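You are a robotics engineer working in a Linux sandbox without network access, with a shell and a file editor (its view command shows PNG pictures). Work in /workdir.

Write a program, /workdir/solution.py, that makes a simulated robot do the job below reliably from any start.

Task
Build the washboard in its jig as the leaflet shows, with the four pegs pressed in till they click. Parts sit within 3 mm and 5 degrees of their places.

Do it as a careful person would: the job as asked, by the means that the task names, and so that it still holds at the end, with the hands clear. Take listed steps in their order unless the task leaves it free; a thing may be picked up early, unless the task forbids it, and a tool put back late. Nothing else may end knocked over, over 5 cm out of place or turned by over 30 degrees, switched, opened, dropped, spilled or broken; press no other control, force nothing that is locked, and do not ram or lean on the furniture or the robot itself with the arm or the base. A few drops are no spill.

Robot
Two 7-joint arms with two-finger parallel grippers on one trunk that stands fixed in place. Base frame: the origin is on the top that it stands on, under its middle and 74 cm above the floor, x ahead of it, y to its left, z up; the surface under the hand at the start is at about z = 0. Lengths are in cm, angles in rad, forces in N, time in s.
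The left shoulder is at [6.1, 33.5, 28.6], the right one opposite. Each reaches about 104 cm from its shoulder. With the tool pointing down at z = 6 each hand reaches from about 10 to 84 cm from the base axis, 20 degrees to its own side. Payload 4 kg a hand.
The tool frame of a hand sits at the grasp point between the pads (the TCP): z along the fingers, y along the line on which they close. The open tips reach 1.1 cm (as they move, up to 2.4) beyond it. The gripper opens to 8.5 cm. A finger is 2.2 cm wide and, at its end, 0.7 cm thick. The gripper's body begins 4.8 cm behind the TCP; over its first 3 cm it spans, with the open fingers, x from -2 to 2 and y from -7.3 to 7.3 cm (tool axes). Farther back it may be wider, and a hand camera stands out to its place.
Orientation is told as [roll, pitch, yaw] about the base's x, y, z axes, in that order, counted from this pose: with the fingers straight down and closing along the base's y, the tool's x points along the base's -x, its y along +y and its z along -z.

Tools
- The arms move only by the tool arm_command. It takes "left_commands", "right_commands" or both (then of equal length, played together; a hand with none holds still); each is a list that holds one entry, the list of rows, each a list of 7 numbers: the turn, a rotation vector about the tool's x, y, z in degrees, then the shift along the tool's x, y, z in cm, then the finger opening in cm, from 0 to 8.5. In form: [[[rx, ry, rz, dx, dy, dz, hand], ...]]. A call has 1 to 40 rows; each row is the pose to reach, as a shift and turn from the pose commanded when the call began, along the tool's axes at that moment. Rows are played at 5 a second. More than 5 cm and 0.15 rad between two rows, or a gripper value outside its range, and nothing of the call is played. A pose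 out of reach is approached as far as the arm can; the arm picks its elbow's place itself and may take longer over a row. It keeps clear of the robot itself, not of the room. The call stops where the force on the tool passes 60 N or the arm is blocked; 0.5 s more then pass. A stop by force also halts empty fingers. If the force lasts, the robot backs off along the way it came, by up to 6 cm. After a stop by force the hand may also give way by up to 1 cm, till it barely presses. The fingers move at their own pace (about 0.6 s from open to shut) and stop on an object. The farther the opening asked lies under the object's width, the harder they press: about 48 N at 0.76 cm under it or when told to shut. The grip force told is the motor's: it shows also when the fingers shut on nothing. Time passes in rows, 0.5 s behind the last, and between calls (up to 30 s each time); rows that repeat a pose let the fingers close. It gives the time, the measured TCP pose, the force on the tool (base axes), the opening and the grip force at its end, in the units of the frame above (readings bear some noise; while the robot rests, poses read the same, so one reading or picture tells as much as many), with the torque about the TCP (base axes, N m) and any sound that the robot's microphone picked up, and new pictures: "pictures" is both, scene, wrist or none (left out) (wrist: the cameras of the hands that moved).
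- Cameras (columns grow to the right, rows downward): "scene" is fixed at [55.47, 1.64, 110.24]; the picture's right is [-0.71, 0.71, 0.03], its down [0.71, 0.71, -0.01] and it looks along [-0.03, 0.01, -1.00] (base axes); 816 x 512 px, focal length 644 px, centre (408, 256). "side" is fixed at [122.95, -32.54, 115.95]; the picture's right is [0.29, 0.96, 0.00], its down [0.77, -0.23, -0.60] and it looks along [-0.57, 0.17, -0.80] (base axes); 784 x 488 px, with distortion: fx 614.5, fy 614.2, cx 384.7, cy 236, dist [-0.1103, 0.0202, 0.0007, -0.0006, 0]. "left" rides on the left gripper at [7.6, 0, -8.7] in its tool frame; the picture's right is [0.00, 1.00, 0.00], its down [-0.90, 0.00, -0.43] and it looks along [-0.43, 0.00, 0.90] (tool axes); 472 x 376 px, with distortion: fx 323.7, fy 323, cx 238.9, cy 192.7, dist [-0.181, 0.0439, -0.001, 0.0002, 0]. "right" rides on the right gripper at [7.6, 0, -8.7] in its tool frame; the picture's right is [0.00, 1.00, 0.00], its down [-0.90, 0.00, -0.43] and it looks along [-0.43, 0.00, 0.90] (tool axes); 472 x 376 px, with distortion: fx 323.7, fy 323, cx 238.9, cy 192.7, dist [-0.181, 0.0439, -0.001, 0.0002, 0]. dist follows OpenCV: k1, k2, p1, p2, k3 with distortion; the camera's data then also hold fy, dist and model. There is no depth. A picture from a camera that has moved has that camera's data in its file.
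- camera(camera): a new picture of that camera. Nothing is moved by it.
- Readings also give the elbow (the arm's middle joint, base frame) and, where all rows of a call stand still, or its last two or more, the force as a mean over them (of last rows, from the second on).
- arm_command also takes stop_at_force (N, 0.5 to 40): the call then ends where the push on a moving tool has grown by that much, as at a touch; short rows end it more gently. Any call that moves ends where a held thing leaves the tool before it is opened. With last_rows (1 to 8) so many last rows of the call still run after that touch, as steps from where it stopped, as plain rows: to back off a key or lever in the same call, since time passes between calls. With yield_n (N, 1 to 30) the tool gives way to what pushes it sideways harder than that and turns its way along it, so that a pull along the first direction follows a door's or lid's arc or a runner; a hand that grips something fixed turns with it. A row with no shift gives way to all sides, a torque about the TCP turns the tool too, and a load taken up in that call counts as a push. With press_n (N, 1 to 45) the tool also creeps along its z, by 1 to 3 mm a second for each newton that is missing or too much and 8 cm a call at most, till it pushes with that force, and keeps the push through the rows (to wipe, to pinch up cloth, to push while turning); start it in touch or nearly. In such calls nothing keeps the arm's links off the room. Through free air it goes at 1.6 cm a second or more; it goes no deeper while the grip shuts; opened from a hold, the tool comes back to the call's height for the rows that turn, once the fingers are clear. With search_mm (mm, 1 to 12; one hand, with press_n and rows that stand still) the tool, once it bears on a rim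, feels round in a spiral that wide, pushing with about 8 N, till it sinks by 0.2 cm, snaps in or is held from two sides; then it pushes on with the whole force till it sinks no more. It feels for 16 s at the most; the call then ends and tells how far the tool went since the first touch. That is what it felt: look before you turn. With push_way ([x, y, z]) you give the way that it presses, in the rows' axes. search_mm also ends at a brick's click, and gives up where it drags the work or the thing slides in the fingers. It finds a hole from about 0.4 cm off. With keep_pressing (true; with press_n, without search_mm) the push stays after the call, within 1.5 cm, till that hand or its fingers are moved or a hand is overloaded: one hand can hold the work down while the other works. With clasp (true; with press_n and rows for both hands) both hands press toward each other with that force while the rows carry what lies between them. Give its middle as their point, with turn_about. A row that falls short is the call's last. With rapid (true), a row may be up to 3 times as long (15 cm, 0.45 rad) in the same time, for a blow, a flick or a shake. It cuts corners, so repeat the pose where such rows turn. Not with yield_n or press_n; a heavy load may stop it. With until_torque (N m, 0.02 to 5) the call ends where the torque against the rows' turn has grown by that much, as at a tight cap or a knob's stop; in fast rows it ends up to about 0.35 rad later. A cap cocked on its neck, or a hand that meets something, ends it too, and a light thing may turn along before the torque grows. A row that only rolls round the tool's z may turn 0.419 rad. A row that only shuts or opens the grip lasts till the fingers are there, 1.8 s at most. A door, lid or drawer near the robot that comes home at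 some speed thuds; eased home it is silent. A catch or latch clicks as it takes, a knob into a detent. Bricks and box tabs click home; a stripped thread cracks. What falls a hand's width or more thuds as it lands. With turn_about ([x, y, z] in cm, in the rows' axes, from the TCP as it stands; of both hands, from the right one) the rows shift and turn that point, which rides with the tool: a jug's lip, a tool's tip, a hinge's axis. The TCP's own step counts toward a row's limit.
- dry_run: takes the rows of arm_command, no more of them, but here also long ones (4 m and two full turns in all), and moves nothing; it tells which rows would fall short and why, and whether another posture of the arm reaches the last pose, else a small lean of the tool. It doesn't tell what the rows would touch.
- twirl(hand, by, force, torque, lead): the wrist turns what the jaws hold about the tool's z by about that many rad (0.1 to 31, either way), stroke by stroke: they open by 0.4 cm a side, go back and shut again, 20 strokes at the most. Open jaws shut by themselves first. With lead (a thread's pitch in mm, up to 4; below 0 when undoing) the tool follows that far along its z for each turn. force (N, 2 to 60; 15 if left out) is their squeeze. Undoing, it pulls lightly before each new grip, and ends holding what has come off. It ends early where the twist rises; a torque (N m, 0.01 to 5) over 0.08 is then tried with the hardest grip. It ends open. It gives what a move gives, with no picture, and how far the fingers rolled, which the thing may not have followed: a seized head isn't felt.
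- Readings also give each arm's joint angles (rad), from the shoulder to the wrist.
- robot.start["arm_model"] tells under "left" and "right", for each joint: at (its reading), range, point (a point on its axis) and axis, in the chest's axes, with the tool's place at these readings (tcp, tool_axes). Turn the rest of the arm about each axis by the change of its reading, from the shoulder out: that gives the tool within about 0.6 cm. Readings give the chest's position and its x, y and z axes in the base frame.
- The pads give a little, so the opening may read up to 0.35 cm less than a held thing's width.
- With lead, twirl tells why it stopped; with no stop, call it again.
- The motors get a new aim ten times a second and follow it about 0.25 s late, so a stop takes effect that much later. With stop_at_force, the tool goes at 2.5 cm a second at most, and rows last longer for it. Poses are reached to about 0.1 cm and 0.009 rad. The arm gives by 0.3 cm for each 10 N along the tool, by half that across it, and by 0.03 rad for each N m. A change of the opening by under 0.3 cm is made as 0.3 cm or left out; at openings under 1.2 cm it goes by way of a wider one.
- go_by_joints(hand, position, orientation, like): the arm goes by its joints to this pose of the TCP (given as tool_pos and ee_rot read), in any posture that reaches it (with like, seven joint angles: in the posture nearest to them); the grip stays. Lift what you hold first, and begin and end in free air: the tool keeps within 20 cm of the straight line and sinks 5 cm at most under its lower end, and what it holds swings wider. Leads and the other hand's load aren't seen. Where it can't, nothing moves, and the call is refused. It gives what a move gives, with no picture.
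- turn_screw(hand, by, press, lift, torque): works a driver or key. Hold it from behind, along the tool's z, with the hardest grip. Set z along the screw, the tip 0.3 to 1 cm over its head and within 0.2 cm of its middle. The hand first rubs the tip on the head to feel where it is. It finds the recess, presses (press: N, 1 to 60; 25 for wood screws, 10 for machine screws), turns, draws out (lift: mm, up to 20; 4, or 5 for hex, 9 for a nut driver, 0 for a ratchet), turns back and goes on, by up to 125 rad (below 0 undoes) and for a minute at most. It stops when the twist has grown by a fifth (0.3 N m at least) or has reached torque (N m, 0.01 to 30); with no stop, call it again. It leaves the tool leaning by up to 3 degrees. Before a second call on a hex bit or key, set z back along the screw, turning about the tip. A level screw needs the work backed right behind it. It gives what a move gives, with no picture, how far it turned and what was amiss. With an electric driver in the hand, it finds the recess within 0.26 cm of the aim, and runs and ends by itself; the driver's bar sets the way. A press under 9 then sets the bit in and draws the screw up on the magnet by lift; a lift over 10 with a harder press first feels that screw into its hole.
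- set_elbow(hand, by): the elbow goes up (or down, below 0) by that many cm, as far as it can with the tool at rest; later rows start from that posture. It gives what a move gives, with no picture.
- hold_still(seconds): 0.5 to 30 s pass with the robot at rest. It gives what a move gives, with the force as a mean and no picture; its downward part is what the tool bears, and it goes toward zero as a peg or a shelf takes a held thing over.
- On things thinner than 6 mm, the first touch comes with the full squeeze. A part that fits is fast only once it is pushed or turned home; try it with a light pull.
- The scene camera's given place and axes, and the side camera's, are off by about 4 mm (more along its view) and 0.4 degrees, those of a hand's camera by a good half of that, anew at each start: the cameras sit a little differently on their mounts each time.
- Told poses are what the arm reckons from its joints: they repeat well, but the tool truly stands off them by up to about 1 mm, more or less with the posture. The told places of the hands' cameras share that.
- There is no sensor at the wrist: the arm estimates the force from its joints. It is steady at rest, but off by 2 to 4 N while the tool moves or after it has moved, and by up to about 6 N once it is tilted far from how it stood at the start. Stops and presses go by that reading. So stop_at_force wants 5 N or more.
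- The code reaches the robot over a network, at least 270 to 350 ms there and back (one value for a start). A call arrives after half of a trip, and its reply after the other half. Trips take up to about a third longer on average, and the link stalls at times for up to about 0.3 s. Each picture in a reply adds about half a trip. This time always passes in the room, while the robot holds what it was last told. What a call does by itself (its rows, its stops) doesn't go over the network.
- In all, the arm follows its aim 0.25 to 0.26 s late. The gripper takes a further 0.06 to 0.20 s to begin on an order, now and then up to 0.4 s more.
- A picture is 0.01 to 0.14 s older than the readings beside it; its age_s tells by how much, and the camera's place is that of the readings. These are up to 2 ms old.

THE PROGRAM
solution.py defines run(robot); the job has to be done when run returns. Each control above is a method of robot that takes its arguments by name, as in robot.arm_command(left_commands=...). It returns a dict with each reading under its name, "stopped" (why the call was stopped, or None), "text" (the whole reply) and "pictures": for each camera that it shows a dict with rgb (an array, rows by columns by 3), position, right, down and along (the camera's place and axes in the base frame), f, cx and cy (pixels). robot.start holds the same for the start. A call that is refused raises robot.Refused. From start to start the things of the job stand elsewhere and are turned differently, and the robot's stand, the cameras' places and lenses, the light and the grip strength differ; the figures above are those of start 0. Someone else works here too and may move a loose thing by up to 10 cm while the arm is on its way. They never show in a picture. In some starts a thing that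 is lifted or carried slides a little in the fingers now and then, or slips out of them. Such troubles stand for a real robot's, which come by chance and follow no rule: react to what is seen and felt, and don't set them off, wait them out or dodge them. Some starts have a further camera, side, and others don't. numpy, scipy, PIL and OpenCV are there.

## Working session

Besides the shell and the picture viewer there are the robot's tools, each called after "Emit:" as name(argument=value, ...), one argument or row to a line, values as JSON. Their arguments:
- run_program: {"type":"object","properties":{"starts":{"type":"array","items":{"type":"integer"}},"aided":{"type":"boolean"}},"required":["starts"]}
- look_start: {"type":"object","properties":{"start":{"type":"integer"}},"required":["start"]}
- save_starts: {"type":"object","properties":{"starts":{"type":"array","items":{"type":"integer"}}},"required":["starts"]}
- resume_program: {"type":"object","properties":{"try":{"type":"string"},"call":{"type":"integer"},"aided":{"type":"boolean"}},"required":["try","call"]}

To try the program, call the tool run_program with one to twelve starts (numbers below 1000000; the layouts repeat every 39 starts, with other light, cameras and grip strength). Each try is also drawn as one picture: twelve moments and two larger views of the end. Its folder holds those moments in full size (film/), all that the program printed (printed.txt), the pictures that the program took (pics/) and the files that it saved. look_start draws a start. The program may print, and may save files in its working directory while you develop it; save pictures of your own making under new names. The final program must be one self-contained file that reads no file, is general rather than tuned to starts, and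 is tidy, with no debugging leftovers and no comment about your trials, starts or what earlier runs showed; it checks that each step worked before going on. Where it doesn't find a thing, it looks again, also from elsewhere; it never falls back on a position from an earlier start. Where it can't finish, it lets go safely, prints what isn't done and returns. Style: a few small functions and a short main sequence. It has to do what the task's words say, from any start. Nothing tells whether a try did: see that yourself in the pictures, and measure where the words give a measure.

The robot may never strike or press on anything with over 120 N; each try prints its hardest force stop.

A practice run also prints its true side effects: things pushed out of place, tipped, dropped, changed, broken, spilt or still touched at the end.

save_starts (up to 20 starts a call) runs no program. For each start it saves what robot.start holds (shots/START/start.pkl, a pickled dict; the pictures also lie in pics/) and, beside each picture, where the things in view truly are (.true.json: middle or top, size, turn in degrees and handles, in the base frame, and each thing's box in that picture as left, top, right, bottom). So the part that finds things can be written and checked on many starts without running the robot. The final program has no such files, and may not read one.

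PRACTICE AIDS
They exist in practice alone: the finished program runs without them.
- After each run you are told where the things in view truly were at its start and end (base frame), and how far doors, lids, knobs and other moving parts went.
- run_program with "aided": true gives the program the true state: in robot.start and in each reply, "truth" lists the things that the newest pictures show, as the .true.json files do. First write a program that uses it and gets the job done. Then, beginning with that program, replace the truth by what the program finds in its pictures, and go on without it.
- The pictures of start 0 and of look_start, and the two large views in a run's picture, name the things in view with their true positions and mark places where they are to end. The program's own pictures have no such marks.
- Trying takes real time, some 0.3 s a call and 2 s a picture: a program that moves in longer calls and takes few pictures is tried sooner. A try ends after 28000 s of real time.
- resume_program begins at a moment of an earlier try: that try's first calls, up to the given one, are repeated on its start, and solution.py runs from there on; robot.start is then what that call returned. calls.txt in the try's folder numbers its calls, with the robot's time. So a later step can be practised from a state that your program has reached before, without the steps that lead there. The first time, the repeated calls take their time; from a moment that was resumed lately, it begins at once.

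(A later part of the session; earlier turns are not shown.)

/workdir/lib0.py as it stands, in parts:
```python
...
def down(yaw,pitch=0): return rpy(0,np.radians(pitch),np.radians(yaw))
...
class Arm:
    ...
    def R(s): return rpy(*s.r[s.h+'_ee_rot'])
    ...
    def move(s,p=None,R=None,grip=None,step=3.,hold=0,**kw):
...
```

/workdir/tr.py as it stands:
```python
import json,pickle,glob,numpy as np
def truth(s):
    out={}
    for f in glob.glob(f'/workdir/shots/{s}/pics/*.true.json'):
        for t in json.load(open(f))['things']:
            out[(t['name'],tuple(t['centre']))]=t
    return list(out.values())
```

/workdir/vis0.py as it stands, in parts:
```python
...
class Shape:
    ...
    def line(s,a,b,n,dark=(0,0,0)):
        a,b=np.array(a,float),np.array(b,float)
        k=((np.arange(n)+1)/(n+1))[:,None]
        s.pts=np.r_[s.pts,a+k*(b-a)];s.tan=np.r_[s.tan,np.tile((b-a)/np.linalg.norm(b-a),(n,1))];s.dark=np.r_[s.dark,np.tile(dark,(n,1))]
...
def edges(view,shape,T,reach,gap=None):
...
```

Emit:
run_program(
  starts=[12],
)

```text
start 12: the program ran to its end; ended at 82 s after 60 calls; force stops 0; side effects: none; picture: runs/008_start12/film.png
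truly, at the start (base frame, cm): washboard jig middle [46.0, -3.0, 1.0], turned 90.0 degrees; washboard leg middle [65.5, -0.6, 1.8], turned 90.0 degrees; washboard leg middle [58.9, -0.6, 1.8], turned 90.0 degrees; washboard rail middle [59.1, -36.2, 9.4], turned 90.0 degrees; washboard rail middle [52.7, -36.2, 9.4], turned 90.0 degrees; washboard rail middle [46.3, -36.2, 9.4], turned 90.0 degrees; washboard rail middle [39.9, -36.2, 9.4], turned 90.0 degrees; head board middle [52.3, 29.6, 7.3], turned 95.0 degrees; ribbed panel middle [44.1, 28.9, 7.3], turned 95.0 degrees; peg middle [59.1, -29.4, 2.2], turned 90.0 degrees; peg middle [52.7, -29.4, 2.2], turned 90.0 degrees; peg middle [46.3, -29.4, 2.2], turned 90.0 degrees; peg middle [39.9, -29.4, 2.2], turned 90.0 degrees; washboard leaflet middle [20.3, -3.7, 13.3], turned 102.0 degrees; rail board middle [49.5, -33.0, 1.5], turned 90.0 degrees; leg board middle [62.2, -0.6, 0.4], turned 90.0 degrees
truly, at the end (base frame, cm): washboard jig middle [46.0, -3.0, 1.0], turned 90.0 degrees; washboard leg middle [65.5, -0.6, 1.8], turned 90.0 degrees; washboard leg middle [58.9, -0.6, 1.8], turned 90.0 degrees; washboard rail middle [59.1, -36.2, 9.4], turned 90.0 degrees; washboard rail middle [52.7, -36.2, 9.4], turned 90.0 degrees; washboard rail middle [46.3, -36.2, 9.4], turned 90.0 degrees; washboard rail middle [39.9, -36.2, 9.4], turned 90.0 degrees; head board middle [52.3, 29.6, 7.3], turned 95.0 degrees; ribbed panel middle [44.1, 28.9, 7.3], turned 95.0 degrees; peg middle [59.1, -29.4, 2.2], turned 90.0 degrees; peg middle [52.7, -29.4, 2.2], turned 90.0 degrees; peg middle [46.3, -29.4, 2.2], turned 90.0 degrees; peg middle [39.9, -29.4, 2.2], turned 90.0 degrees; rail board middle [49.5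, -33.0, 1.5], turned 90.0 degrees; washboard leaflet middle [20.3, -3.7, 13.3], turned 102.0 degrees; panel board middle [48.1, 29.2, 1.6], turned 95.0 degrees
 [ 9  3  7  9 -3 -9  1] dt 1.0
up cmd [ 0.  0. -0.  0.  0. -2.] err [-0.401 -0.745  0.055 -0.017 -0.091  1.81 ] dq [11  0 11  6  0 -5  1] dt 1.9
down cmd [ 0.  0. -0.  0.  0.  0.] err [-0.401 -0.63   0.055 -0.009 -0.078  1.86 ] dq [ 14  28  -5  61 -16 -40  21] dt 1.2
up cmd [ 0.  0. -0.  0.  0. -2.] err [-0.401 -0.745  0.055 -0.047 -0.165  1.83 ] dq [ 11  -4  11   9   4 -10   3] dt 1.2
down cmd [ 0.  0. -0.  0.  0.  0.] err [-0.401 -0.514 -0.46  -0.076 -0.106  1.83 ] dq [ 14  24  -9  61 -12 -44  26] dt 1.2
up cmd [ 0.  0. -0.  0.  0. -2.] err [-0.402 -0.629 -0.346 -0.045 -0.151  1.79 ] dq [ 12  -7   5   7   4 -12   5] dt 1.2
down cmd [ 0.  0. -0.  0.  0.  0.] err [-0.402 -0.629 -0.461 -0.022 -0.126  1.83 ] dq [ 17  22  -9  61 -12 -44  24] dt 1.2
uph cmd [ 0.  0. -0.  0.  0. -2.] err [-0.402 -0.629 -0.346 -0.072 -0.134  1.81 ] dq [ 12  -7   4   6   4 -14   5] dt 2.3
downh cmd [ 0.  0. -0.  0.  0.  0.] err [-0.401 -0.514 -0.346 -0.048 -0.109  1.8  ] dq [ 24  12 -21  60  -5 -58  12] dt 3.4
uph cmd [ 0.  0. -0.  0.  0. -2.] err [-0.402 -0.629 -0.346 -0.037 -0.145  1.81 ] dq [ 7 -2  9  7  0 -5 10] dt 2.2
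downh cmd [ 0.  0. -0.  0.  0.  0.] err [-0.402 -0.629 -0.346 -0.07  -0.114  1.8  ] dq [ 12  28  -5  60 -14 -38  29] dt 3.5
uph cmd [ 0.  0. -0.  0.  0. -2.] err [-0.402 -0.629 -0.346 -0.017 -0.091  1.85 ] dq [ 9 -2  7  7  0 -7  8] dt 2.2
downh cmd [ 0.  0. -0.  0.  0.  0.] err [-0.402 -0.629 -0.346 -0.054 -0.101  1.8  ] dq [ 14  26  -7  60 -14 -40  26] dt 3.4
z cmd [ 0.    0.   -0.    0.    0.    0.25] err [-0.401 -0.514 -0.346 -0.032 -0.083  1.78 ] dq [ 24  15 -24  67  -9 -61  14] dt 1.1
z cmd [ 0.   0.  -0.   0.   0.   0.5] err [-0.402 -0.629 -0.346 -0.077 -0.092  1.77 ] dq [ 24  19 -26  72 -10 -66  17] dt 1.0
z cmd [ 0.    0.   -0.    0.    0.    0.75] err [-0.402 -0.629 -0.346 -0.104 -0.075  1.79 ] dq [ 24  22 -28  79 -12 -70  19] dt 1.0
z cmd [ 0.  0. -0.  0.  0.  1.] err [-0.402 -0.629 -0.346 -0.033 -0.069  1.81 ] dq [ 26  28 -28  86 -14 -73  21] dt 1.0
z cmd [ 0.    0.   -0.    0.    0.    1.25] err [-0.401 -0.514 -0.346 -0.038 -0.097  1.85 ] dq [ 26  31 -31  95 -17 -79  24] dt 1.1
z cmd [ 0.   0.  -0.   0.   0.   1.5] err [-0.402 -0.629 -0.346 -0.046 -0.103  1.79 ] dq [ 26  35 -33 100 -19 -82  26] dt 1.0
z cmd [ 0.    0.   -0.    0.    0.    1.75] err [-0.402 -0.629 -0.346 -0.054 -0.095  1.83 ] dq [ 26  38 -35 105 -21 -86  28] dt 1.0
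z cmd [ 0.  0. -0.  0.  0.  2.] err [-0.402 -0.629 -0.346 -0.056 -0.109  1.83 ] dq [ 28  41 -38 112 -24 -91  29] dt 1.0
```

```bash
cd /workdir; cat $(ls -d runs/* | tail -1)/printed.txt | head -34 | sed 's/  */ /g'
```

```text
zero cmd [0. 0. 0. 0. 0. 0.] err [0. 0. 0. 0. 0. 0.] dq [0 0 0 0 0 0 0] dt 1.1
zero cmd [0. 0. 0. 0. 0. 0.] err [0. 0. 0. 0. 0. 0.] dq [0 0 0 0 0 0 0] dt 1.0
zero cmd [0. 0. 0. 0. 0. 0.] err [0. 0. 0. 0. 0. 0.] dq [0 0 0 0 0 0 0] dt 1.0
x cmd [0. 0. 0. 0.03 0. 0. ] err [ 0. 0. 0. -0.03 0. 0. ] dq [0 0 0 0 0 0 0] dt 1.0
x cmd [0. 0. 0. 0.06 0. 0. ] err [ 0. 0. 0. 0.015 0.034 -0.01 ] dq [ 4 1 0 2 0 0 -2] dt 1.1
x cmd [0. 0. 0. 0.09 0. 0. ] err [ 0. 0. 0. -0.015 0.034 -0.01 ] dq [ 4 1 0 2 0 0 -2] dt 1.0
x cmd [0. 0. 0. 0.12 0. 0. ] err [ 0. 0. 0. -0.048 -0.058 0. ] dq [4 1 2 4 2 0 0] dt 1.0
x cmd [0. 0. 0. 0.15 0. 0. ] err [ 0. 0. 0. -0.066 -0.074 -0.02 ] dq [4 0 2 4 2 0 1] dt 1.0
x cmd [0. 0. 0. 0.18 0. 0. ] err [ 0. 0. 0. 0.015 -0.037 -0.009] dq [7 1 4 6 2 0 0] dt 1.0
-x cmd [0. 0. 0. 0.15 0. 0. ] err [ 0. 0. 0. 0.045 -0.037 -0.009] dq [7 1 4 6 2 0 0] dt 1.1
-x cmd [0. 0. 0. 0.12 0. 0. ] err [ 0. 0. 0. -0.002 -0.085 0. ] dq [4 0 2 4 2 0 1] dt 1.0
-x cmd [0. 0. 0. 0.09 0. 0. ] err [ 0. 0. 0. 0.028 -0.085 0. ] dq [5 0 2 4 2 0 1] dt 1.0
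-x cmd [0. 0. 0. 0.06 0. 0. ] err [0. 0. 0. 0.023 0.04 0.01 ] dq [ 4 1 0 2 0 0 -2] dt 1.0
-x cmd [0. 0. 0. 0.03 0. 0. ] err [0. 0. 0. 0.053 0.04 0.01 ] dq [ 4 1 0 2 0 0 -2] dt 1.1
-x cmd [0. 0. 0. 0. 0. 0.] err [ 0. 0. 0. -0.014 0.002 -0. ] dq [ 0 0 -2 2 0 0 0] dt 1.0
y cmd [0. 0. 0. 0. 0.03 0. ] err [ 0. 0. 0. 0. -0.03 0. ] dq [ 2 0 -2 2 0 0 0] dt 1.0
y cmd [0. 0. 0. 0. 0.06 0. ] err [ 0. 0. 0. 0. -0.06 0. ] dq [ 2 0 -2 2 0 0 0] dt 1.1
y cmd [0. 0. 0. 0. 0.09 0. ] err [-0.401 -0.745 0.055 0. -0.09 0. ] dq [ 9 3 9 11 -3 -9 1] dt 1.1
y cmd [0. 0. 0. 0. 0.12 0. ] err [-0.401 -0.745 0.055 -0.02 -0.047 0.01 ] dq [ 9 3 7 7 -5 -7 0] dt 1.0
y cmd [0. 0. 0. 0. 0.15 0. ] err [-0.401 -0.745 0.055 -0.02 -0.077 0.01 ] dq [ 9 3 7 7 -5 -7 0] dt 1.0
y cmd [0. 0. 0. 0. 0.18 0. ] err [-0.401 -0.745 0.055 -0.02 -0.107 0.01 ] dq [ 9 3 7 7 -5 -7 0] dt 1.8
-y cmd [0. 0. 0. 0. 0.15 0. ] err [-0.401 -0.745 0.055 -0.02 -0.077 0.01 ] dq [ 9 3 7 7 -5 -7 0] dt 1.1
-y cmd [0. 0. 0. 0. 0.12 0. ] err [-0.401 -0.745 0.055 -0.02 -0.047 0.01 ] dq [ 9 3 7 7 -5 -7 0] dt 1.0
-y cmd [0. 0. 0. 0. 0.09 0. ] err [-0.401 -0.745 0.055 -0.02 -0.017 0.01 ] dq [ 9 3 7 7 -5 -7 0] dt 1.0
-y cmd [0. 0. 0. 0. 0.06 0. ] err [-0.401 -0.745 0.055 -0.02 0.013 0.01 ] dq [ 9 3 7 7 -5 -7 0] dt 1.1
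-y cmd [0. 0. 0. 0. 0.03 0. ] err [-0.401 -0.745 0.055 -0.02 0.043 0.01 ] dq [ 9 3 7 7 -5 -7 0] dt 1.0
-y cmd [0. 0. 0. 0. 0. 0.] err [-0.401 -0.745 0.055 0.009 -0.044 0.01 ] dq [11 3 9 11 -3 -9 1] dt 1.0
rz cmd [0. 0. 0.15 0. 0. 0. ] err [-0.401 -0.745 -0.095 0.009 -0.044 0.01 ] dq [ 9 3 9 11 -3 -9 1] dt 1.1
rz cmd [0. 0. 0.3 0. 0. 0. ] err [-0.401 -0.745 -0.245 0.003 -0.036 0.01 ] dq [ 9 3 9 11 -3 -9 1] dt 1.0
rz cmd [0. 0. 0.45 0. 0. 0. ] err [-0.401 -0.745 -0.395 0.009 -0.044 0.01 ] dq [ 9 3 9 11 -3 -9 1] dt 1.0
rz cmd [0. 0. 0.6 0. 0. 0. ] err [-0.401 -0.745 -0.545 0.017 -0.102 0.02 ] dq [ 11 1 9 13 -2 -10 3] dt 1.2
-rz cmd [0. 0. 0.45 0. 0. 0. ] err [-0.401 -0.745 -0.395 0.017 -0.102 0.03 ] dq [ 11 3 9 13 -2 -10 3] dt 1.0
-rz cmd [0. 0. 0.3 0. 0. 0. ] err [-0.401 -0.745 -0.245 0.017 -0.102 0.03 ] dq [ 11 3 9 13 -2 -10 3] dt 1.0
-rz cmd [0. 0. 0.15 0. 0. 0. ] err [-0.401 -0.745 -0.095 0.017 -0.102 0.03 ] dq [ 11 3 9 13 -2 -10 3] dt 1.0
```

```bash
cd /workdir; cat lib0.py > solution.py; cat >> solution.py <<'E'
def run(robot):
    np.set_printoptions(precision=3,suppress=True,linewidth=200)
    L=Arm(robot,'left');A=Arm(robot,'right')
    A.move(A.p+[0,0,8]);L.move(L.p+[0,30,4])
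    A.move([46,-10,30],down(-90));A.move([46,-10,20])
    A.r=robot.hold_still(seconds=1)
    p0=A.p;R=A.R;tot=np.zeros(6)
    out=[]
    def step(d,n=1,hold=0,tag='',**kw):
        nonlocal tot
        d=np.array(d,float);tot=tot+d
        rows=[[*map(float,d*(k+1)/n),8.5] for k in range(n)];rows+=[rows[-1]]*hold
        t0=A.r['time']
        A.r=robot.arm_command(right_commands=[rows],**kw)
        e=np.r_[np.degrees(Rot.from_matrix(R.T@A.R).as_rotvec()),R.T@(A.p-p0)]
        extra=[l for l in A.r['text'].split('\n') if not l.startswith(('left_','right_','time','chest','left joints allow','right joints allow'))]
        out.append((tag,tot.copy(),e-tot,A.r['right_joint angles'],A.r['time']-t0,A.r['stopped'],extra,A.r['right_contact_force']))
    rng=np.random.default_rng(0)
    for k in range(60): step(np.r_[0,0,0,rng.normal(0,.08,2),0]-tot,tag='xy')
    for k in range(30):
        step(np.r_[0,0,0,rng.normal(0,.08,2),-2]-tot,2,tag='up');step([0,0,0,0,0,2],4,tag='down')
    for k in range(15):
        step(np.r_[0,0,0,rng.normal(0,.08,2),-2]-tot,2,tag='up');step([0,0,0,0,0,2],4,tag='downF',stop_at_force=8)
    for k in range(15):
        step(np.r_[rng.normal(0,1,3),rng.normal(0,1,2),-2]-tot,2,tag='upr');step(-tot,4,tag='downr')
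    pickle.dump(out,open('out.pkl','wb'))
E
```

```text
(no output)
```

Emit:
run_program(
  starts=[12],
)

```text
start 12: the program ran to its end; ended at 249 s after 185 calls; force stops 0; side effects: none; picture: runs/009_start12/film.png
truly, at the start (base frame, cm): washboard jig middle [46.0, -3.0, 1.0], turned 90.0 degrees; washboard leg middle [65.5, -0.6, 1.8], turned 90.0 degrees; washboard leg middle [58.9, -0.6, 1.8], turned 90.0 degrees; washboard rail middle [59.1, -36.2, 9.4], turned 90.0 degrees; washboard rail middle [52.7, -36.2, 9.4], turned 90.0 degrees; washboard rail middle [46.3, -36.2, 9.4], turned 90.0 degrees; washboard rail middle [39.9, -36.2, 9.4], turned 90.0 degrees; head board middle [52.3, 29.6, 7.3], turned 95.0 degrees; ribbed panel middle [44.1, 28.9, 7.3], turned 95.0 degrees; peg middle [59.1, -29.4, 2.2], turned 90.0 degrees; peg middle [52.7, -29.4, 2.2], turned 90.0 degrees; peg middle [46.3, -29.4, 2.2], turned 90.0 degrees; peg middle [39.9, -29.4, 2.2], turned 90.0 degrees; washboard leaflet middle [20.3, -3.7, 13.3], turned 102.0 degrees; rail board middle [49.5, -33.0, 1.5], turned 90.0 degrees; leg board middle [62.2, -0.6, 0.4], turned 90.0 degrees
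truly, at the end (base frame, cm): washboard jig middle [46.0, -3.0, 1.0], turned 90.0 degrees; washboard leg middle [65.5, -0.6, 1.8], turned 90.0 degrees; washboard leg middle [58.9, -0.6, 1.8], turned 90.0 degrees; washboard rail middle [59.1, -36.2, 9.4], turned 90.0 degrees; washboard rail middle [52.7, -36.2, 9.4], turned 90.0 degrees; washboard rail middle [46.3, -36.2, 9.4], turned 90.0 degrees; washboard rail middle [39.9, -36.2, 9.4], turned 90.0 degrees; head board middle [52.3, 29.6, 7.3], turned 95.0 degrees; ribbed panel middle [44.1, 28.9, 7.3], turned 95.0 degrees; peg middle [59.1, -29.4, 2.2], turned 90.0 degrees; peg middle [52.7, -29.4, 2.2], turned 90.0 degrees; peg middle [46.3, -29.4, 2.2], turned 90.0 degrees; peg middle [39.9, -29.4, 2.2], turned 90.0 degrees; rail board middle [49.5, -33.0, 1.5], turned 90.0 degrees; washboard leaflet middle [20.3, -3.7, 13.3], turned 102.0 degrees; panel board middle [48.1, 29.2, 1.6], turned 95.0 degrees
```

```bash
cd /workdir; python3 - <<'E'
import pickle,glob,numpy as np,cv2
np.set_printoptions(precision=3,suppress=True,linewidth=200)
o=pickle.load(open(sorted(glob.glob('runs/*'))[-1]+'/out.pkl','rb'))
for i,r in enumerate(o):
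    if r[5] or r[6] or r[4]>2.2: print(i,r[0],r[2],round(r[4],1),r[5],r[6])
im=np.full((600,1300,3),255,np.uint8)
E=np.array([r[2] for r in o])
for k in range(6):
    y0=50+100*k;s=50 if k<3 else 300
    cv2.line(im,(0,y0),(1300,y0),(200,200,200))
    cv2.polylines(im,[np.c_[np.arange(len(E))*7+10,y0-E[:,k]*s].astype(np.int32)],False,(200,0,0),1,cv2.LINE_AA)
    cv2.putText(im,'rx ry rz x y z'.split()[k]+(' 50px=1deg' if k<3 else ' 30px=1mm'),(0,y0-35),0,.4,(0,0,0))
cv2.imwrite('v/a.png',im)
for t in ('xy','down','downF','downr'): e=np.array([r[2] for r in o if r[0]==t]);print(t,e.mean(0),e.std(0))
E
```

```text
60 up [-0.     0.057  0.     0.037 -0.     1.8  ] 1.2 None ['right hand out of reach, approached as far as the arm can: row 1 (row 1: joint 6, 7 at its end (1 is at the shoulder); short by 0.8 cm and 0.0 rad)']
152 upr [-0.624  0.009  0.046  0.598 -1.942  3.083] 1.0 None ['right hand out of reach, approached as far as the arm can: row 1 (row 1: joint 6, 7 at its end (1 is at the shoulder); short by 0.5 cm and 0.0 rad)']
xy [-0.022  0.009 -0.004  0.01   0.025 -0.012] [0.032 0.02  0.021 0.039 0.043 0.032]
down [-0.052  0.01  -0.09  -0.016 -0.039  1.803] [0.048 0.021 0.041 0.024 0.022 0.024]
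downF [-0.287 -0.076 -0.104 -0.014 -0.047  1.793] [0.211 0.083 0.023 0.021 0.032 0.021]
downr [-0.703 -0.23   0.044  0.378 -1.954  2.983] [0.196 0.13  0.111 0.107 0.515 0.312]
```

View /workdir/v/a.png

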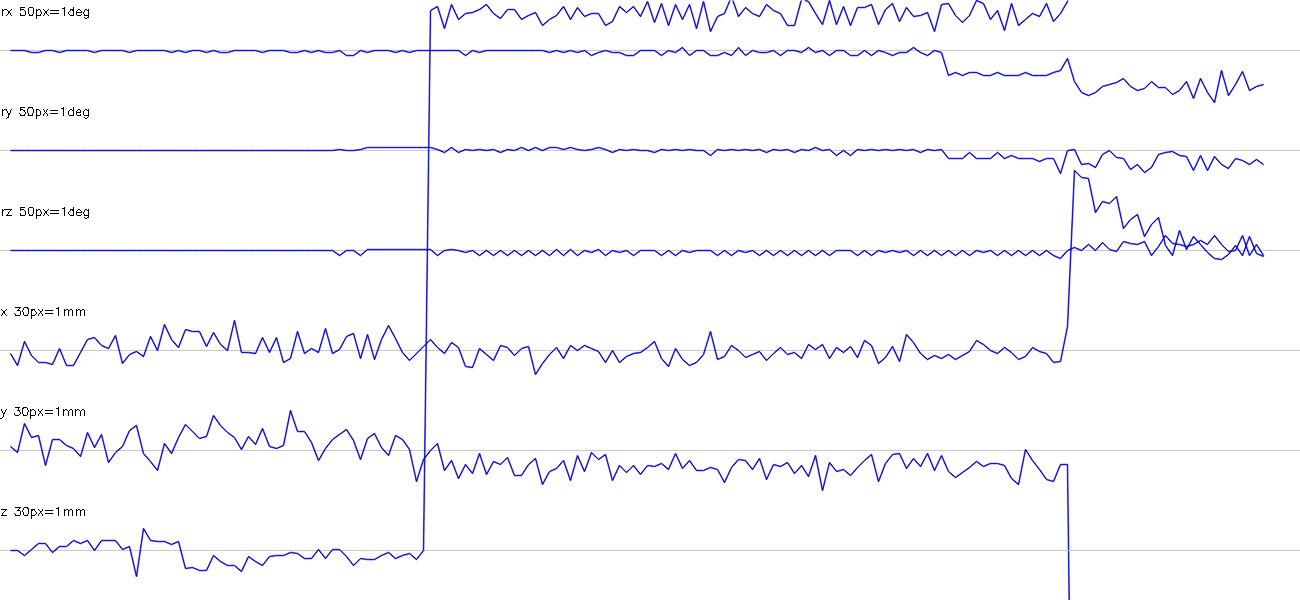

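```bash
mkdir -p /workdir/src; cd /workdir
cat > src/10_geometry.py <<'E'
"""Builds the washboard in its jig: leg, four rails, two boards, second leg, four pegs.

Lengths are in cm and angles in rad. A pose is a 4 x 4 matrix in the base frame, unless it is
said to be in another. Parts are found in the pictures of the hand cameras, and measured by laying
the edges of their known shapes on those in the picture: before the grasp, in the hand, and in place.
"""
from itertools import product

import cv2
import numpy as np
from numpy.linalg import inv, norm
from scipy.spatial.transform import Rotation

# ---------------------------------------------------------------- sizes of the kit

JIG_TOP = 0.8                        # the floor of the jig; its x runs from HEAD to FEET
MORTISES = (-15.2, -8.0, -3.0, 10.5)  # along a leg, from its middle
RAIL_BODY, RAIL_END = 6.5, 8.4       # from a rail's middle to its shoulders and to its ends
BOARD_HALF_HEIGHT = 6.45
PEG_HEAD, PEG_SHANK, PEG_HALF = 0.95, 0.28, 1.2   # two radii, and the length of head and of shank
UP = np.array([0.0, 0.0, 1.0])


class Stuck(Exception):
    """A step did not work out."""


# ---------------------------------------------------------------- poses


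def frame(position=(0, 0, 0), axes=np.eye(3)):
    pose = np.eye(4)
    pose[:3, :3], pose[:3, 3] = axes, position
    return pose


def shift(x=0.0, y=0.0, z=0.0):
    return frame((x, y, z))


def turn(x=0.0, y=0.0, z=0.0):
    return frame(axes=Rotation.from_rotvec([x, y, z]).as_matrix())


def twist(six):
    return shift(*six[:3]) @ turn(*six[3:])


def untwist(pose):
    return np.r_[pose[:3, 3], Rotation.from_matrix(pose[:3, :3]).as_rotvec()]


def level(x, y, z, yaw):
    return shift(x, y, z) @ turn(z=yaw)


def heading(pose):
    return np.arctan2(pose[1, 0], pose[0, 0])


def apply(pose, points):
    return np.asarray(points) @ pose[:3, :3].T + pose[:3, 3]


def distance(a, b):
    return norm(a[:3, 3] - b[:3, 3])


def wrap(angle):
    return (angle + np.pi) % (2 * np.pi) - np.pi


def swing(start, end):
    """The rotation vector of the least turn that takes one direction to another."""
    axis = np.cross(start, end)
    if norm(axis) < 1e-9:
        return np.array([np.pi * (start @ end < 0), 0, 0])
    return axis / norm(axis) * np.arctan2(norm(axis), start @ end)


def line(start, end, step, turn_step=0.12):
    """Evenly spaced poses after start, up to end."""
    change = untwist(inv(start) @ end)
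    count = int(max(1, np.ceil(norm(change[:3]) / step), np.ceil(norm(change[3:]) / turn_step)))
    return [start @ twist(change * k / count) for k in range(1, count + 1)]


def box(middle, half):
    return frame(middle), np.array(half, float)


def placed(pose, boxes):
    return [(pose @ place, half) for place, half in boxes]


def gaps(points, boxes):
    """How far each point is from the nearest box; below 0 inside one."""
    nearest = np.full(points.shape[:-1], np.inf)
    for place, half in boxes:
        beyond = np.abs((points - place[:3, 3]) @ place[:3, :3]) - half
        nearest = np.minimum(nearest, norm(np.maximum(beyond, 0), axis=-1) + np.minimum(beyond.max(-1), 0))
    return nearest


def hidden(eye, points, boxes):
    """Which points have a box between them and the eye."""
    blocked = np.zeros(len(points), bool)
    for place, half in boxes:
        start = (eye - place[:3, 3]) @ place[:3, :3]
        rays = (points - eye) @ place[:3, :3] + 1e-12
        near, far = (0.01 - half - start) / rays, (half - 0.01 - start) / rays
        enter, leave = np.minimum(near, far).max(1), np.maximum(near, far).min(1)
        blocked |= (enter < leave) & (enter < 1) & (leave > 0)
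    return blocked


E
cat > src/20_shapes.py <<'E'
# ---------------------------------------------------------------- shapes


class Shape:
    """Points on a thing's edges, each with the edge's direction and, if known, its darker side."""

    def __init__(self, *boxes):
        self.boxes = list(boxes)
        self.edges = np.zeros((0, 3, 3))

    def add(self, points, along, darker=(0, 0, 0)):
        self.edges = np.r_[self.edges, np.stack(np.broadcast_arrays(points, along, darker), axis=1)]

    def line(self, start, end, count, darker=(0, 0, 0)):
        along = np.subtract(end, start)
        self.add(np.linspace(start, end, count + 2)[1:-1], along / norm(along), darker)

    def rectangle(self, middle, half_x, half_y, counts, dark_inside=0):
        x, y, z = middle
        for side in (-1, 1):
            dark = -side * dark_inside
            self.line((x - half_x, y + side * half_y, z), (x + half_x, y + side * half_y, z), counts[0], (0, dark, 0))
            self.line((x + side * half_x, y - half_y, z), (x + side * half_x, y + half_y, z), counts[1], (dark, 0, 0))

    def circle(self, z, radius, count, dark_inside=0):
        angles = np.linspace(0, 2 * np.pi, count, endpoint=False)
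        outward = np.c_[np.cos(angles), np.sin(angles), np.zeros(count)]
        self.add(radius * outward + z * UP, np.cross(UP, outward), -dark_inside * outward)


def jig_shape():
    stops = [box((x, y, 1.4), (1.5, 0.4, 0.6)) for x in (-11.6, 13.5) for y in (-2.15, 2.15)]
    ends = [box((x, 0, 1.4), (0.4, 1.5, 0.6)) for x in (-17.55, 17.55)]
    shape = Shape(box((0, 0, JIG_TOP / 2), (19, 4, JIG_TOP / 2)), *stops, *ends)
    for z in (0, JIG_TOP):
        shape.rectangle((0, 0, z), 19, 4, (50, 14), dark_inside=1)
    return shape


def leg_shape():
    shape = Shape(box((0, 0, 0), (17, 1.6, 1)))
    shape.rectangle((0, 0, 1), 17, 1.6, (44, 5))
    for x in MORTISES:
        shape.rectangle((x, 0, 1), 0.675, 0.775, (5, 5), dark_inside=1)
    return shape


def rail_shape():
    """Upright, with its grooves facing along x."""
    side, lip, tenon_x, tenon_y = 1.185, 0.38, 0.6, 0.7
    cheeks = [box((0, k * (side + lip) / 2, 0), (side, (side - lip) / 2, RAIL_BODY)) for k in (-1, 1)]
    shape = Shape(box((0, 0, 0), (tenon_x, tenon_y, RAIL_END)), *cheeks)
    for i, j in product((-1, 1), repeat=2):
        shape.line((i * side, j * side, -RAIL_BODY), (i * side, j * side, RAIL_BODY), 14)
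        shape.line((i * side, j * lip, -RAIL_BODY), (i * side, j * lip, RAIL_BODY), 14, darker=(0, -j, 0))
        shape.line((-side, i * side, j * RAIL_BODY), (side, i * side, j * RAIL_BODY), 6)
        for k in (-1, 1):
            shape.line((i * side, j * lip, k * RAIL_BODY), (i * side, j * side, k * RAIL_BODY), 3)
            shape.line((i * tenon_x, j * tenon_y, k * RAIL_BODY), (i * tenon_x, j * tenon_y, k * RAIL_END), 3)
    for k in (-1, 1):
        shape.circle(k * RAIL_END, 0.295, 16, dark_inside=1)
    return shape


def board_shape(half_width, half_thickness):
    shape = Shape(box((0, 0, 0), (half_width, half_thickness, BOARD_HALF_HEIGHT)))
    for k in (-1, 1):
        shape.rectangle((0, 0, k * BOARD_HALF_HEIGHT), half_width, half_thickness, (16, 3))
        for j in (-1, 1):
            corner = np.array([k * half_width, j * half_thickness, 0])
            shape.line(corner - BOARD_HALF_HEIGHT * UP, corner + BOARD_HALF_HEIGHT * UP, 16)
    return shape


def in_peg(points, spare=0.0):
    """Which points lie in a peg that stands head up, with its neck at the origin."""
    radius = np.where(points[..., 2] > -spare, PEG_HEAD, PEG_SHANK)
    return (np.abs(points[..., 2]) < PEG_HALF + spare) & (norm(points[..., :2], axis=-1) < radius + spare)


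def peg_outline(eye):
    """The outline that a peg shows to an eye, which is given in the peg's frame."""
    shape = Shape()
    for radius, end, count in ((PEG_HEAD, PEG_HALF, 32), (PEG_SHANK, -PEG_HALF, 12)):
        shape.circle(end, radius - 0.02, count)
        for side in (-1, 1):
            angle = np.arctan2(eye[1], eye[0]) + side * np.arccos(min(1, radius / norm(eye[:2])))
            edge = radius * np.array([np.cos(angle), np.sin(angle), 0])
            shape.line(edge, edge + end * UP, 6)
    shape.circle(0, PEG_HEAD - 0.02, 32)
    points = shape.edges[:, 0]
    rays = (eye - points) / norm(eye - points, axis=1, keepdims=True)
    depths = np.linspace(-2.5, 2.5, 51)[:, None, None]
    shape.edges = shape.edges[~in_peg(points + depths * rays, -0.04).any(0)]
    return shape


def peg_shape():
    return Shape(box((0, 0, PEG_HALF / 2), (PEG_HEAD, PEG_HEAD, PEG_HALF / 2)),
                 box((0, 0, -PEG_HALF / 2), (PEG_SHANK, PEG_SHANK, PEG_HALF / 2)))


SHAPES = {"jig": jig_shape(), "leg": leg_shape(), "rail": rail_shape(), "peg": peg_shape(),
          "head board": board_shape(2.95, 0.3), "ribbed panel": board_shape(6.1, 0.25)}


class Thing:
    """Something on the table, where it was last seen."""

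    def __init__(self, kind, pose):
        self.kind, self.pose = kind, pose
        self.shape = SHAPES[kind]
        self.built = False

    def boxes(self):
        return placed(self.pose, self.shape.boxes)

    def outline(self, eye):
        return peg_outline(eye) if self.kind == "peg" else self.shape


E
cat > src/30_camera.py <<'E'
# ---------------------------------------------------------------- pictures


class View:
    """A picture, the camera that took it, and the boxes of the fingers in it."""

    def __init__(self, picture, mount=np.eye(4), tool=None, fingers=()):
        self.rgb = cv2.GaussianBlur(picture["rgb"].astype(np.float32), (0, 0), 0.6)
        axes = np.array([picture["right"], picture["down"], picture["along"]]).T
        self.told = frame(picture["position"], Rotation.from_matrix(axes).as_matrix())
        self.pose = self.told @ mount
        self.focal = np.array([picture["f"], picture.get("fy", picture["f"])])
        self.centre = np.array([picture["cx"], picture["cy"]])
        self.distortion = np.array(picture.get("dist", np.zeros(5)), float)
        self.tool, self.fingers = tool, list(fingers)

    @property
    def eye(self):
        return self.pose[:3, 3]

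    def lens(self, points):
        """The pixels of points that are given in the camera's frame."""
        x, y = (points[..., k] / np.maximum(points[..., 2], 0.1) for k in (0, 1))
        k1, k2, p1, p2, k3 = self.distortion
        r = np.minimum(x * x + y * y, 2)
        gain = 1 + r * (k1 + r * (k2 + r * k3))
        bent = [x * gain + 2 * p1 * x * y + p2 * (r + 2 * x * x), y * gain + p1 * (r + 2 * y * y) + 2 * p2 * x * y]
        return np.stack(bent, axis=-1) * self.focal + self.centre

    def pixels(self, points):
        return self.lens(apply(inv(self.pose), points))

    def rays(self, pixels):
        lens = np.array([[self.focal[0], 0, self.centre[0]], [0, self.focal[1], self.centre[1]], [0, 0, 1]])
        flat = cv2.undistortPoints(np.reshape(pixels, (-1, 1, 2)).astype(float), lens, self.distortion)[:, 0]
        return np.c_[flat, np.ones(len(flat))] @ self.pose[:3, :3].T

    def on_plane(self, pixels, z):
        rays = self.rays(pixels)
        return self.eye + rays * (z - self.eye[2]) / rays[:, 2:]

    def shows(self, points, boxes=()):
        """Which points lie in the picture and behind neither a finger nor one of the boxes."""
        pixels = self.pixels(points)
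        inside = ((pixels > 3) & (pixels < np.array(self.rgb.shape[1::-1]) - 4)).all(1)
        inside[inside] = ~hidden(self.eye, points[inside], [*self.fingers, *boxes])
        return inside


def sample(image, pixels):
    """The image at pixels, which come as an array of rows by columns by 2."""
    pixels = pixels.astype(np.float32)
    return cv2.remap(image, pixels[..., 0], pixels[..., 1], cv2.INTER_CUBIC, borderMode=cv2.BORDER_REPLICATE)


def nearest_edges(view, edges, pose, reach):
    """For edges at a pose in the camera's frame: the nearby edges of the picture, their normals and weights."""
    pixels = view.lens(apply(pose, edges[:, 0]))
    along, darker = (view.lens(apply(pose, edges[:, 0] + 0.01 * edges[:, k])) - pixels for k in (1, 2))
    along /= norm(along, axis=1, keepdims=True) + 1e-12
    normals = along[:, ::-1] * [1, -1]
    offsets = np.arange(-reach - 1.5, reach + 1.6, 0.5)
    across = pixels[:, None] + offsets[:, None] * normals[:, None]
    colours = np.mean([sample(view.rgb, across + k * along[:, None]) for k in (-1.5, 0, 1.5)], axis=0)
    change = colours[:, 2:] - colours[:, :-2]
    grey = change.mean(2)
    strength = np.sqrt(grey ** 2 + 3 * change.var(2))
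    strength[np.sum(darker * normals, axis=1)[:, None] * grey > 0] = 0
    before, here, after, offsets = strength[:, :-2], strength[:, 1:-1], strength[:, 2:], offsets[2:-2]
    score = np.sqrt(here) * ((here > before) & (here >= after)) * np.exp(-0.5 * (offsets / reach) ** 2)
    best = np.arange(len(edges)), score.argmax(1)
    found = score[best] > 0
    bend = np.minimum(before[best] - 2 * here[best] + after[best], -1e-6)
    offset = offsets[best[1]] + found * 0.25 * (before[best] - after[best]) / bend
    return pixels + offset[:, None] * normals, normals, found * np.clip((here[best] - 1.5) / 8, 0, 1)


def align(sightings, poses_for, spread, start=None, reaches=(8, 4, 2, 2)):
    """Find the numbers that lay edges on those of the pictures.

    sightings are pairs of a view and edges; poses_for(numbers) gives the pose of each in its
    camera's frame; spread is how far from 0 each number is likely to be. Returns the numbers and,
    for each, the share of the edge points that tell of it and lie on an edge of the picture.
    """
    spread = np.array(spread, float)
    numbers = np.zeros(len(spread)) if start is None else np.array(start, float)
    for reach in reaches:
        found = [nearest_edges(view, edges, pose, reach) for (view, edges), pose in zip(sightings, poses_for(numbers))]
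        pixels, normals, weights = (np.concatenate(part) for part in zip(*found))

        def misses(guess):
            drawn = [view.lens(apply(pose, edges[:, 0])) for (view, edges), pose in zip(sightings, poses_for(guess))]
            return np.sum((np.concatenate(drawn) - pixels) * normals, axis=1)

        miss = misses(numbers)
        slopes = np.array([misses(numbers + 1e-3 * nudge) - miss for nudge in np.diag(spread)]).T / 1e-3
        step = np.zeros(len(spread))
        for scale in np.geomspace(reach / 2, max(0.35, reach / 8), 8):
            weighted = slopes.T * 4 * weights / (1 + ((miss + slopes @ step) / scale) ** 2) ** 2
            step = -np.linalg.solve(weighted @ slopes + np.eye(len(step)), weighted @ miss + numbers / spread)
        numbers = numbers + step * spread
    agrees = (np.abs(miss + slopes @ step) < 0.8) * np.minimum(1, 3 * weights)
    return numbers, agrees @ slopes ** 2 / (np.sum(slopes ** 2, axis=0) + 1e-9)


def sighting(view, thing, pose, boxes):
    """The view and those edges of the thing that it shows, if the thing is at this pose."""
    shape = thing.outline(apply(inv(pose), view.eye))
    return view, shape.edges[view.shows(apply(pose, shape.edges[:, 0]), [*boxes, *placed(pose, shape.boxes)])]


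def fit(views, thing, spread, boxes=(), pivot=None, start=np.zeros(6), reaches=(8, 4, 2, 2)):
    """The thing's pose near its last one, and how well the pictures bear it out, from 0 to 1.

    spread is how far it may have shifted along and turned about the axes of pivot, or its own.
    """
    pivot = thing.pose if pivot is None else pivot
    rest = inv(pivot) @ thing.pose
    for stage in (reaches[:1], reaches[1:]):
        sightings = [sighting(view, thing, pivot @ twist(start) @ rest, boxes) for view in views]
        sightings = [(view, edges) for view, edges in sightings if len(edges) >= 12]
        if not sightings:
            return thing.pose, 0.0
        cameras = [inv(view.pose) @ pivot for view, _ in sightings]

        def poses_for(six):
            moved = twist(six) @ rest
            return [camera @ moved for camera in cameras]

        start, support = align(sightings, poses_for, spread, start, stage)
    return pivot @ twist(start) @ rest, support[:3][np.array(spread[:3]) >= 0.5 * max(spread[:3])].min()


E
cat > build.sh <<'E'
#!/bin/bash
cd /workdir; cat src/[0-9]*.py "$@" > solution.py; python3 -m py_compile solution.py && wc -l solution.py
E
chmod +x build.sh; ./build.sh
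```

```text
370 solution.py
```

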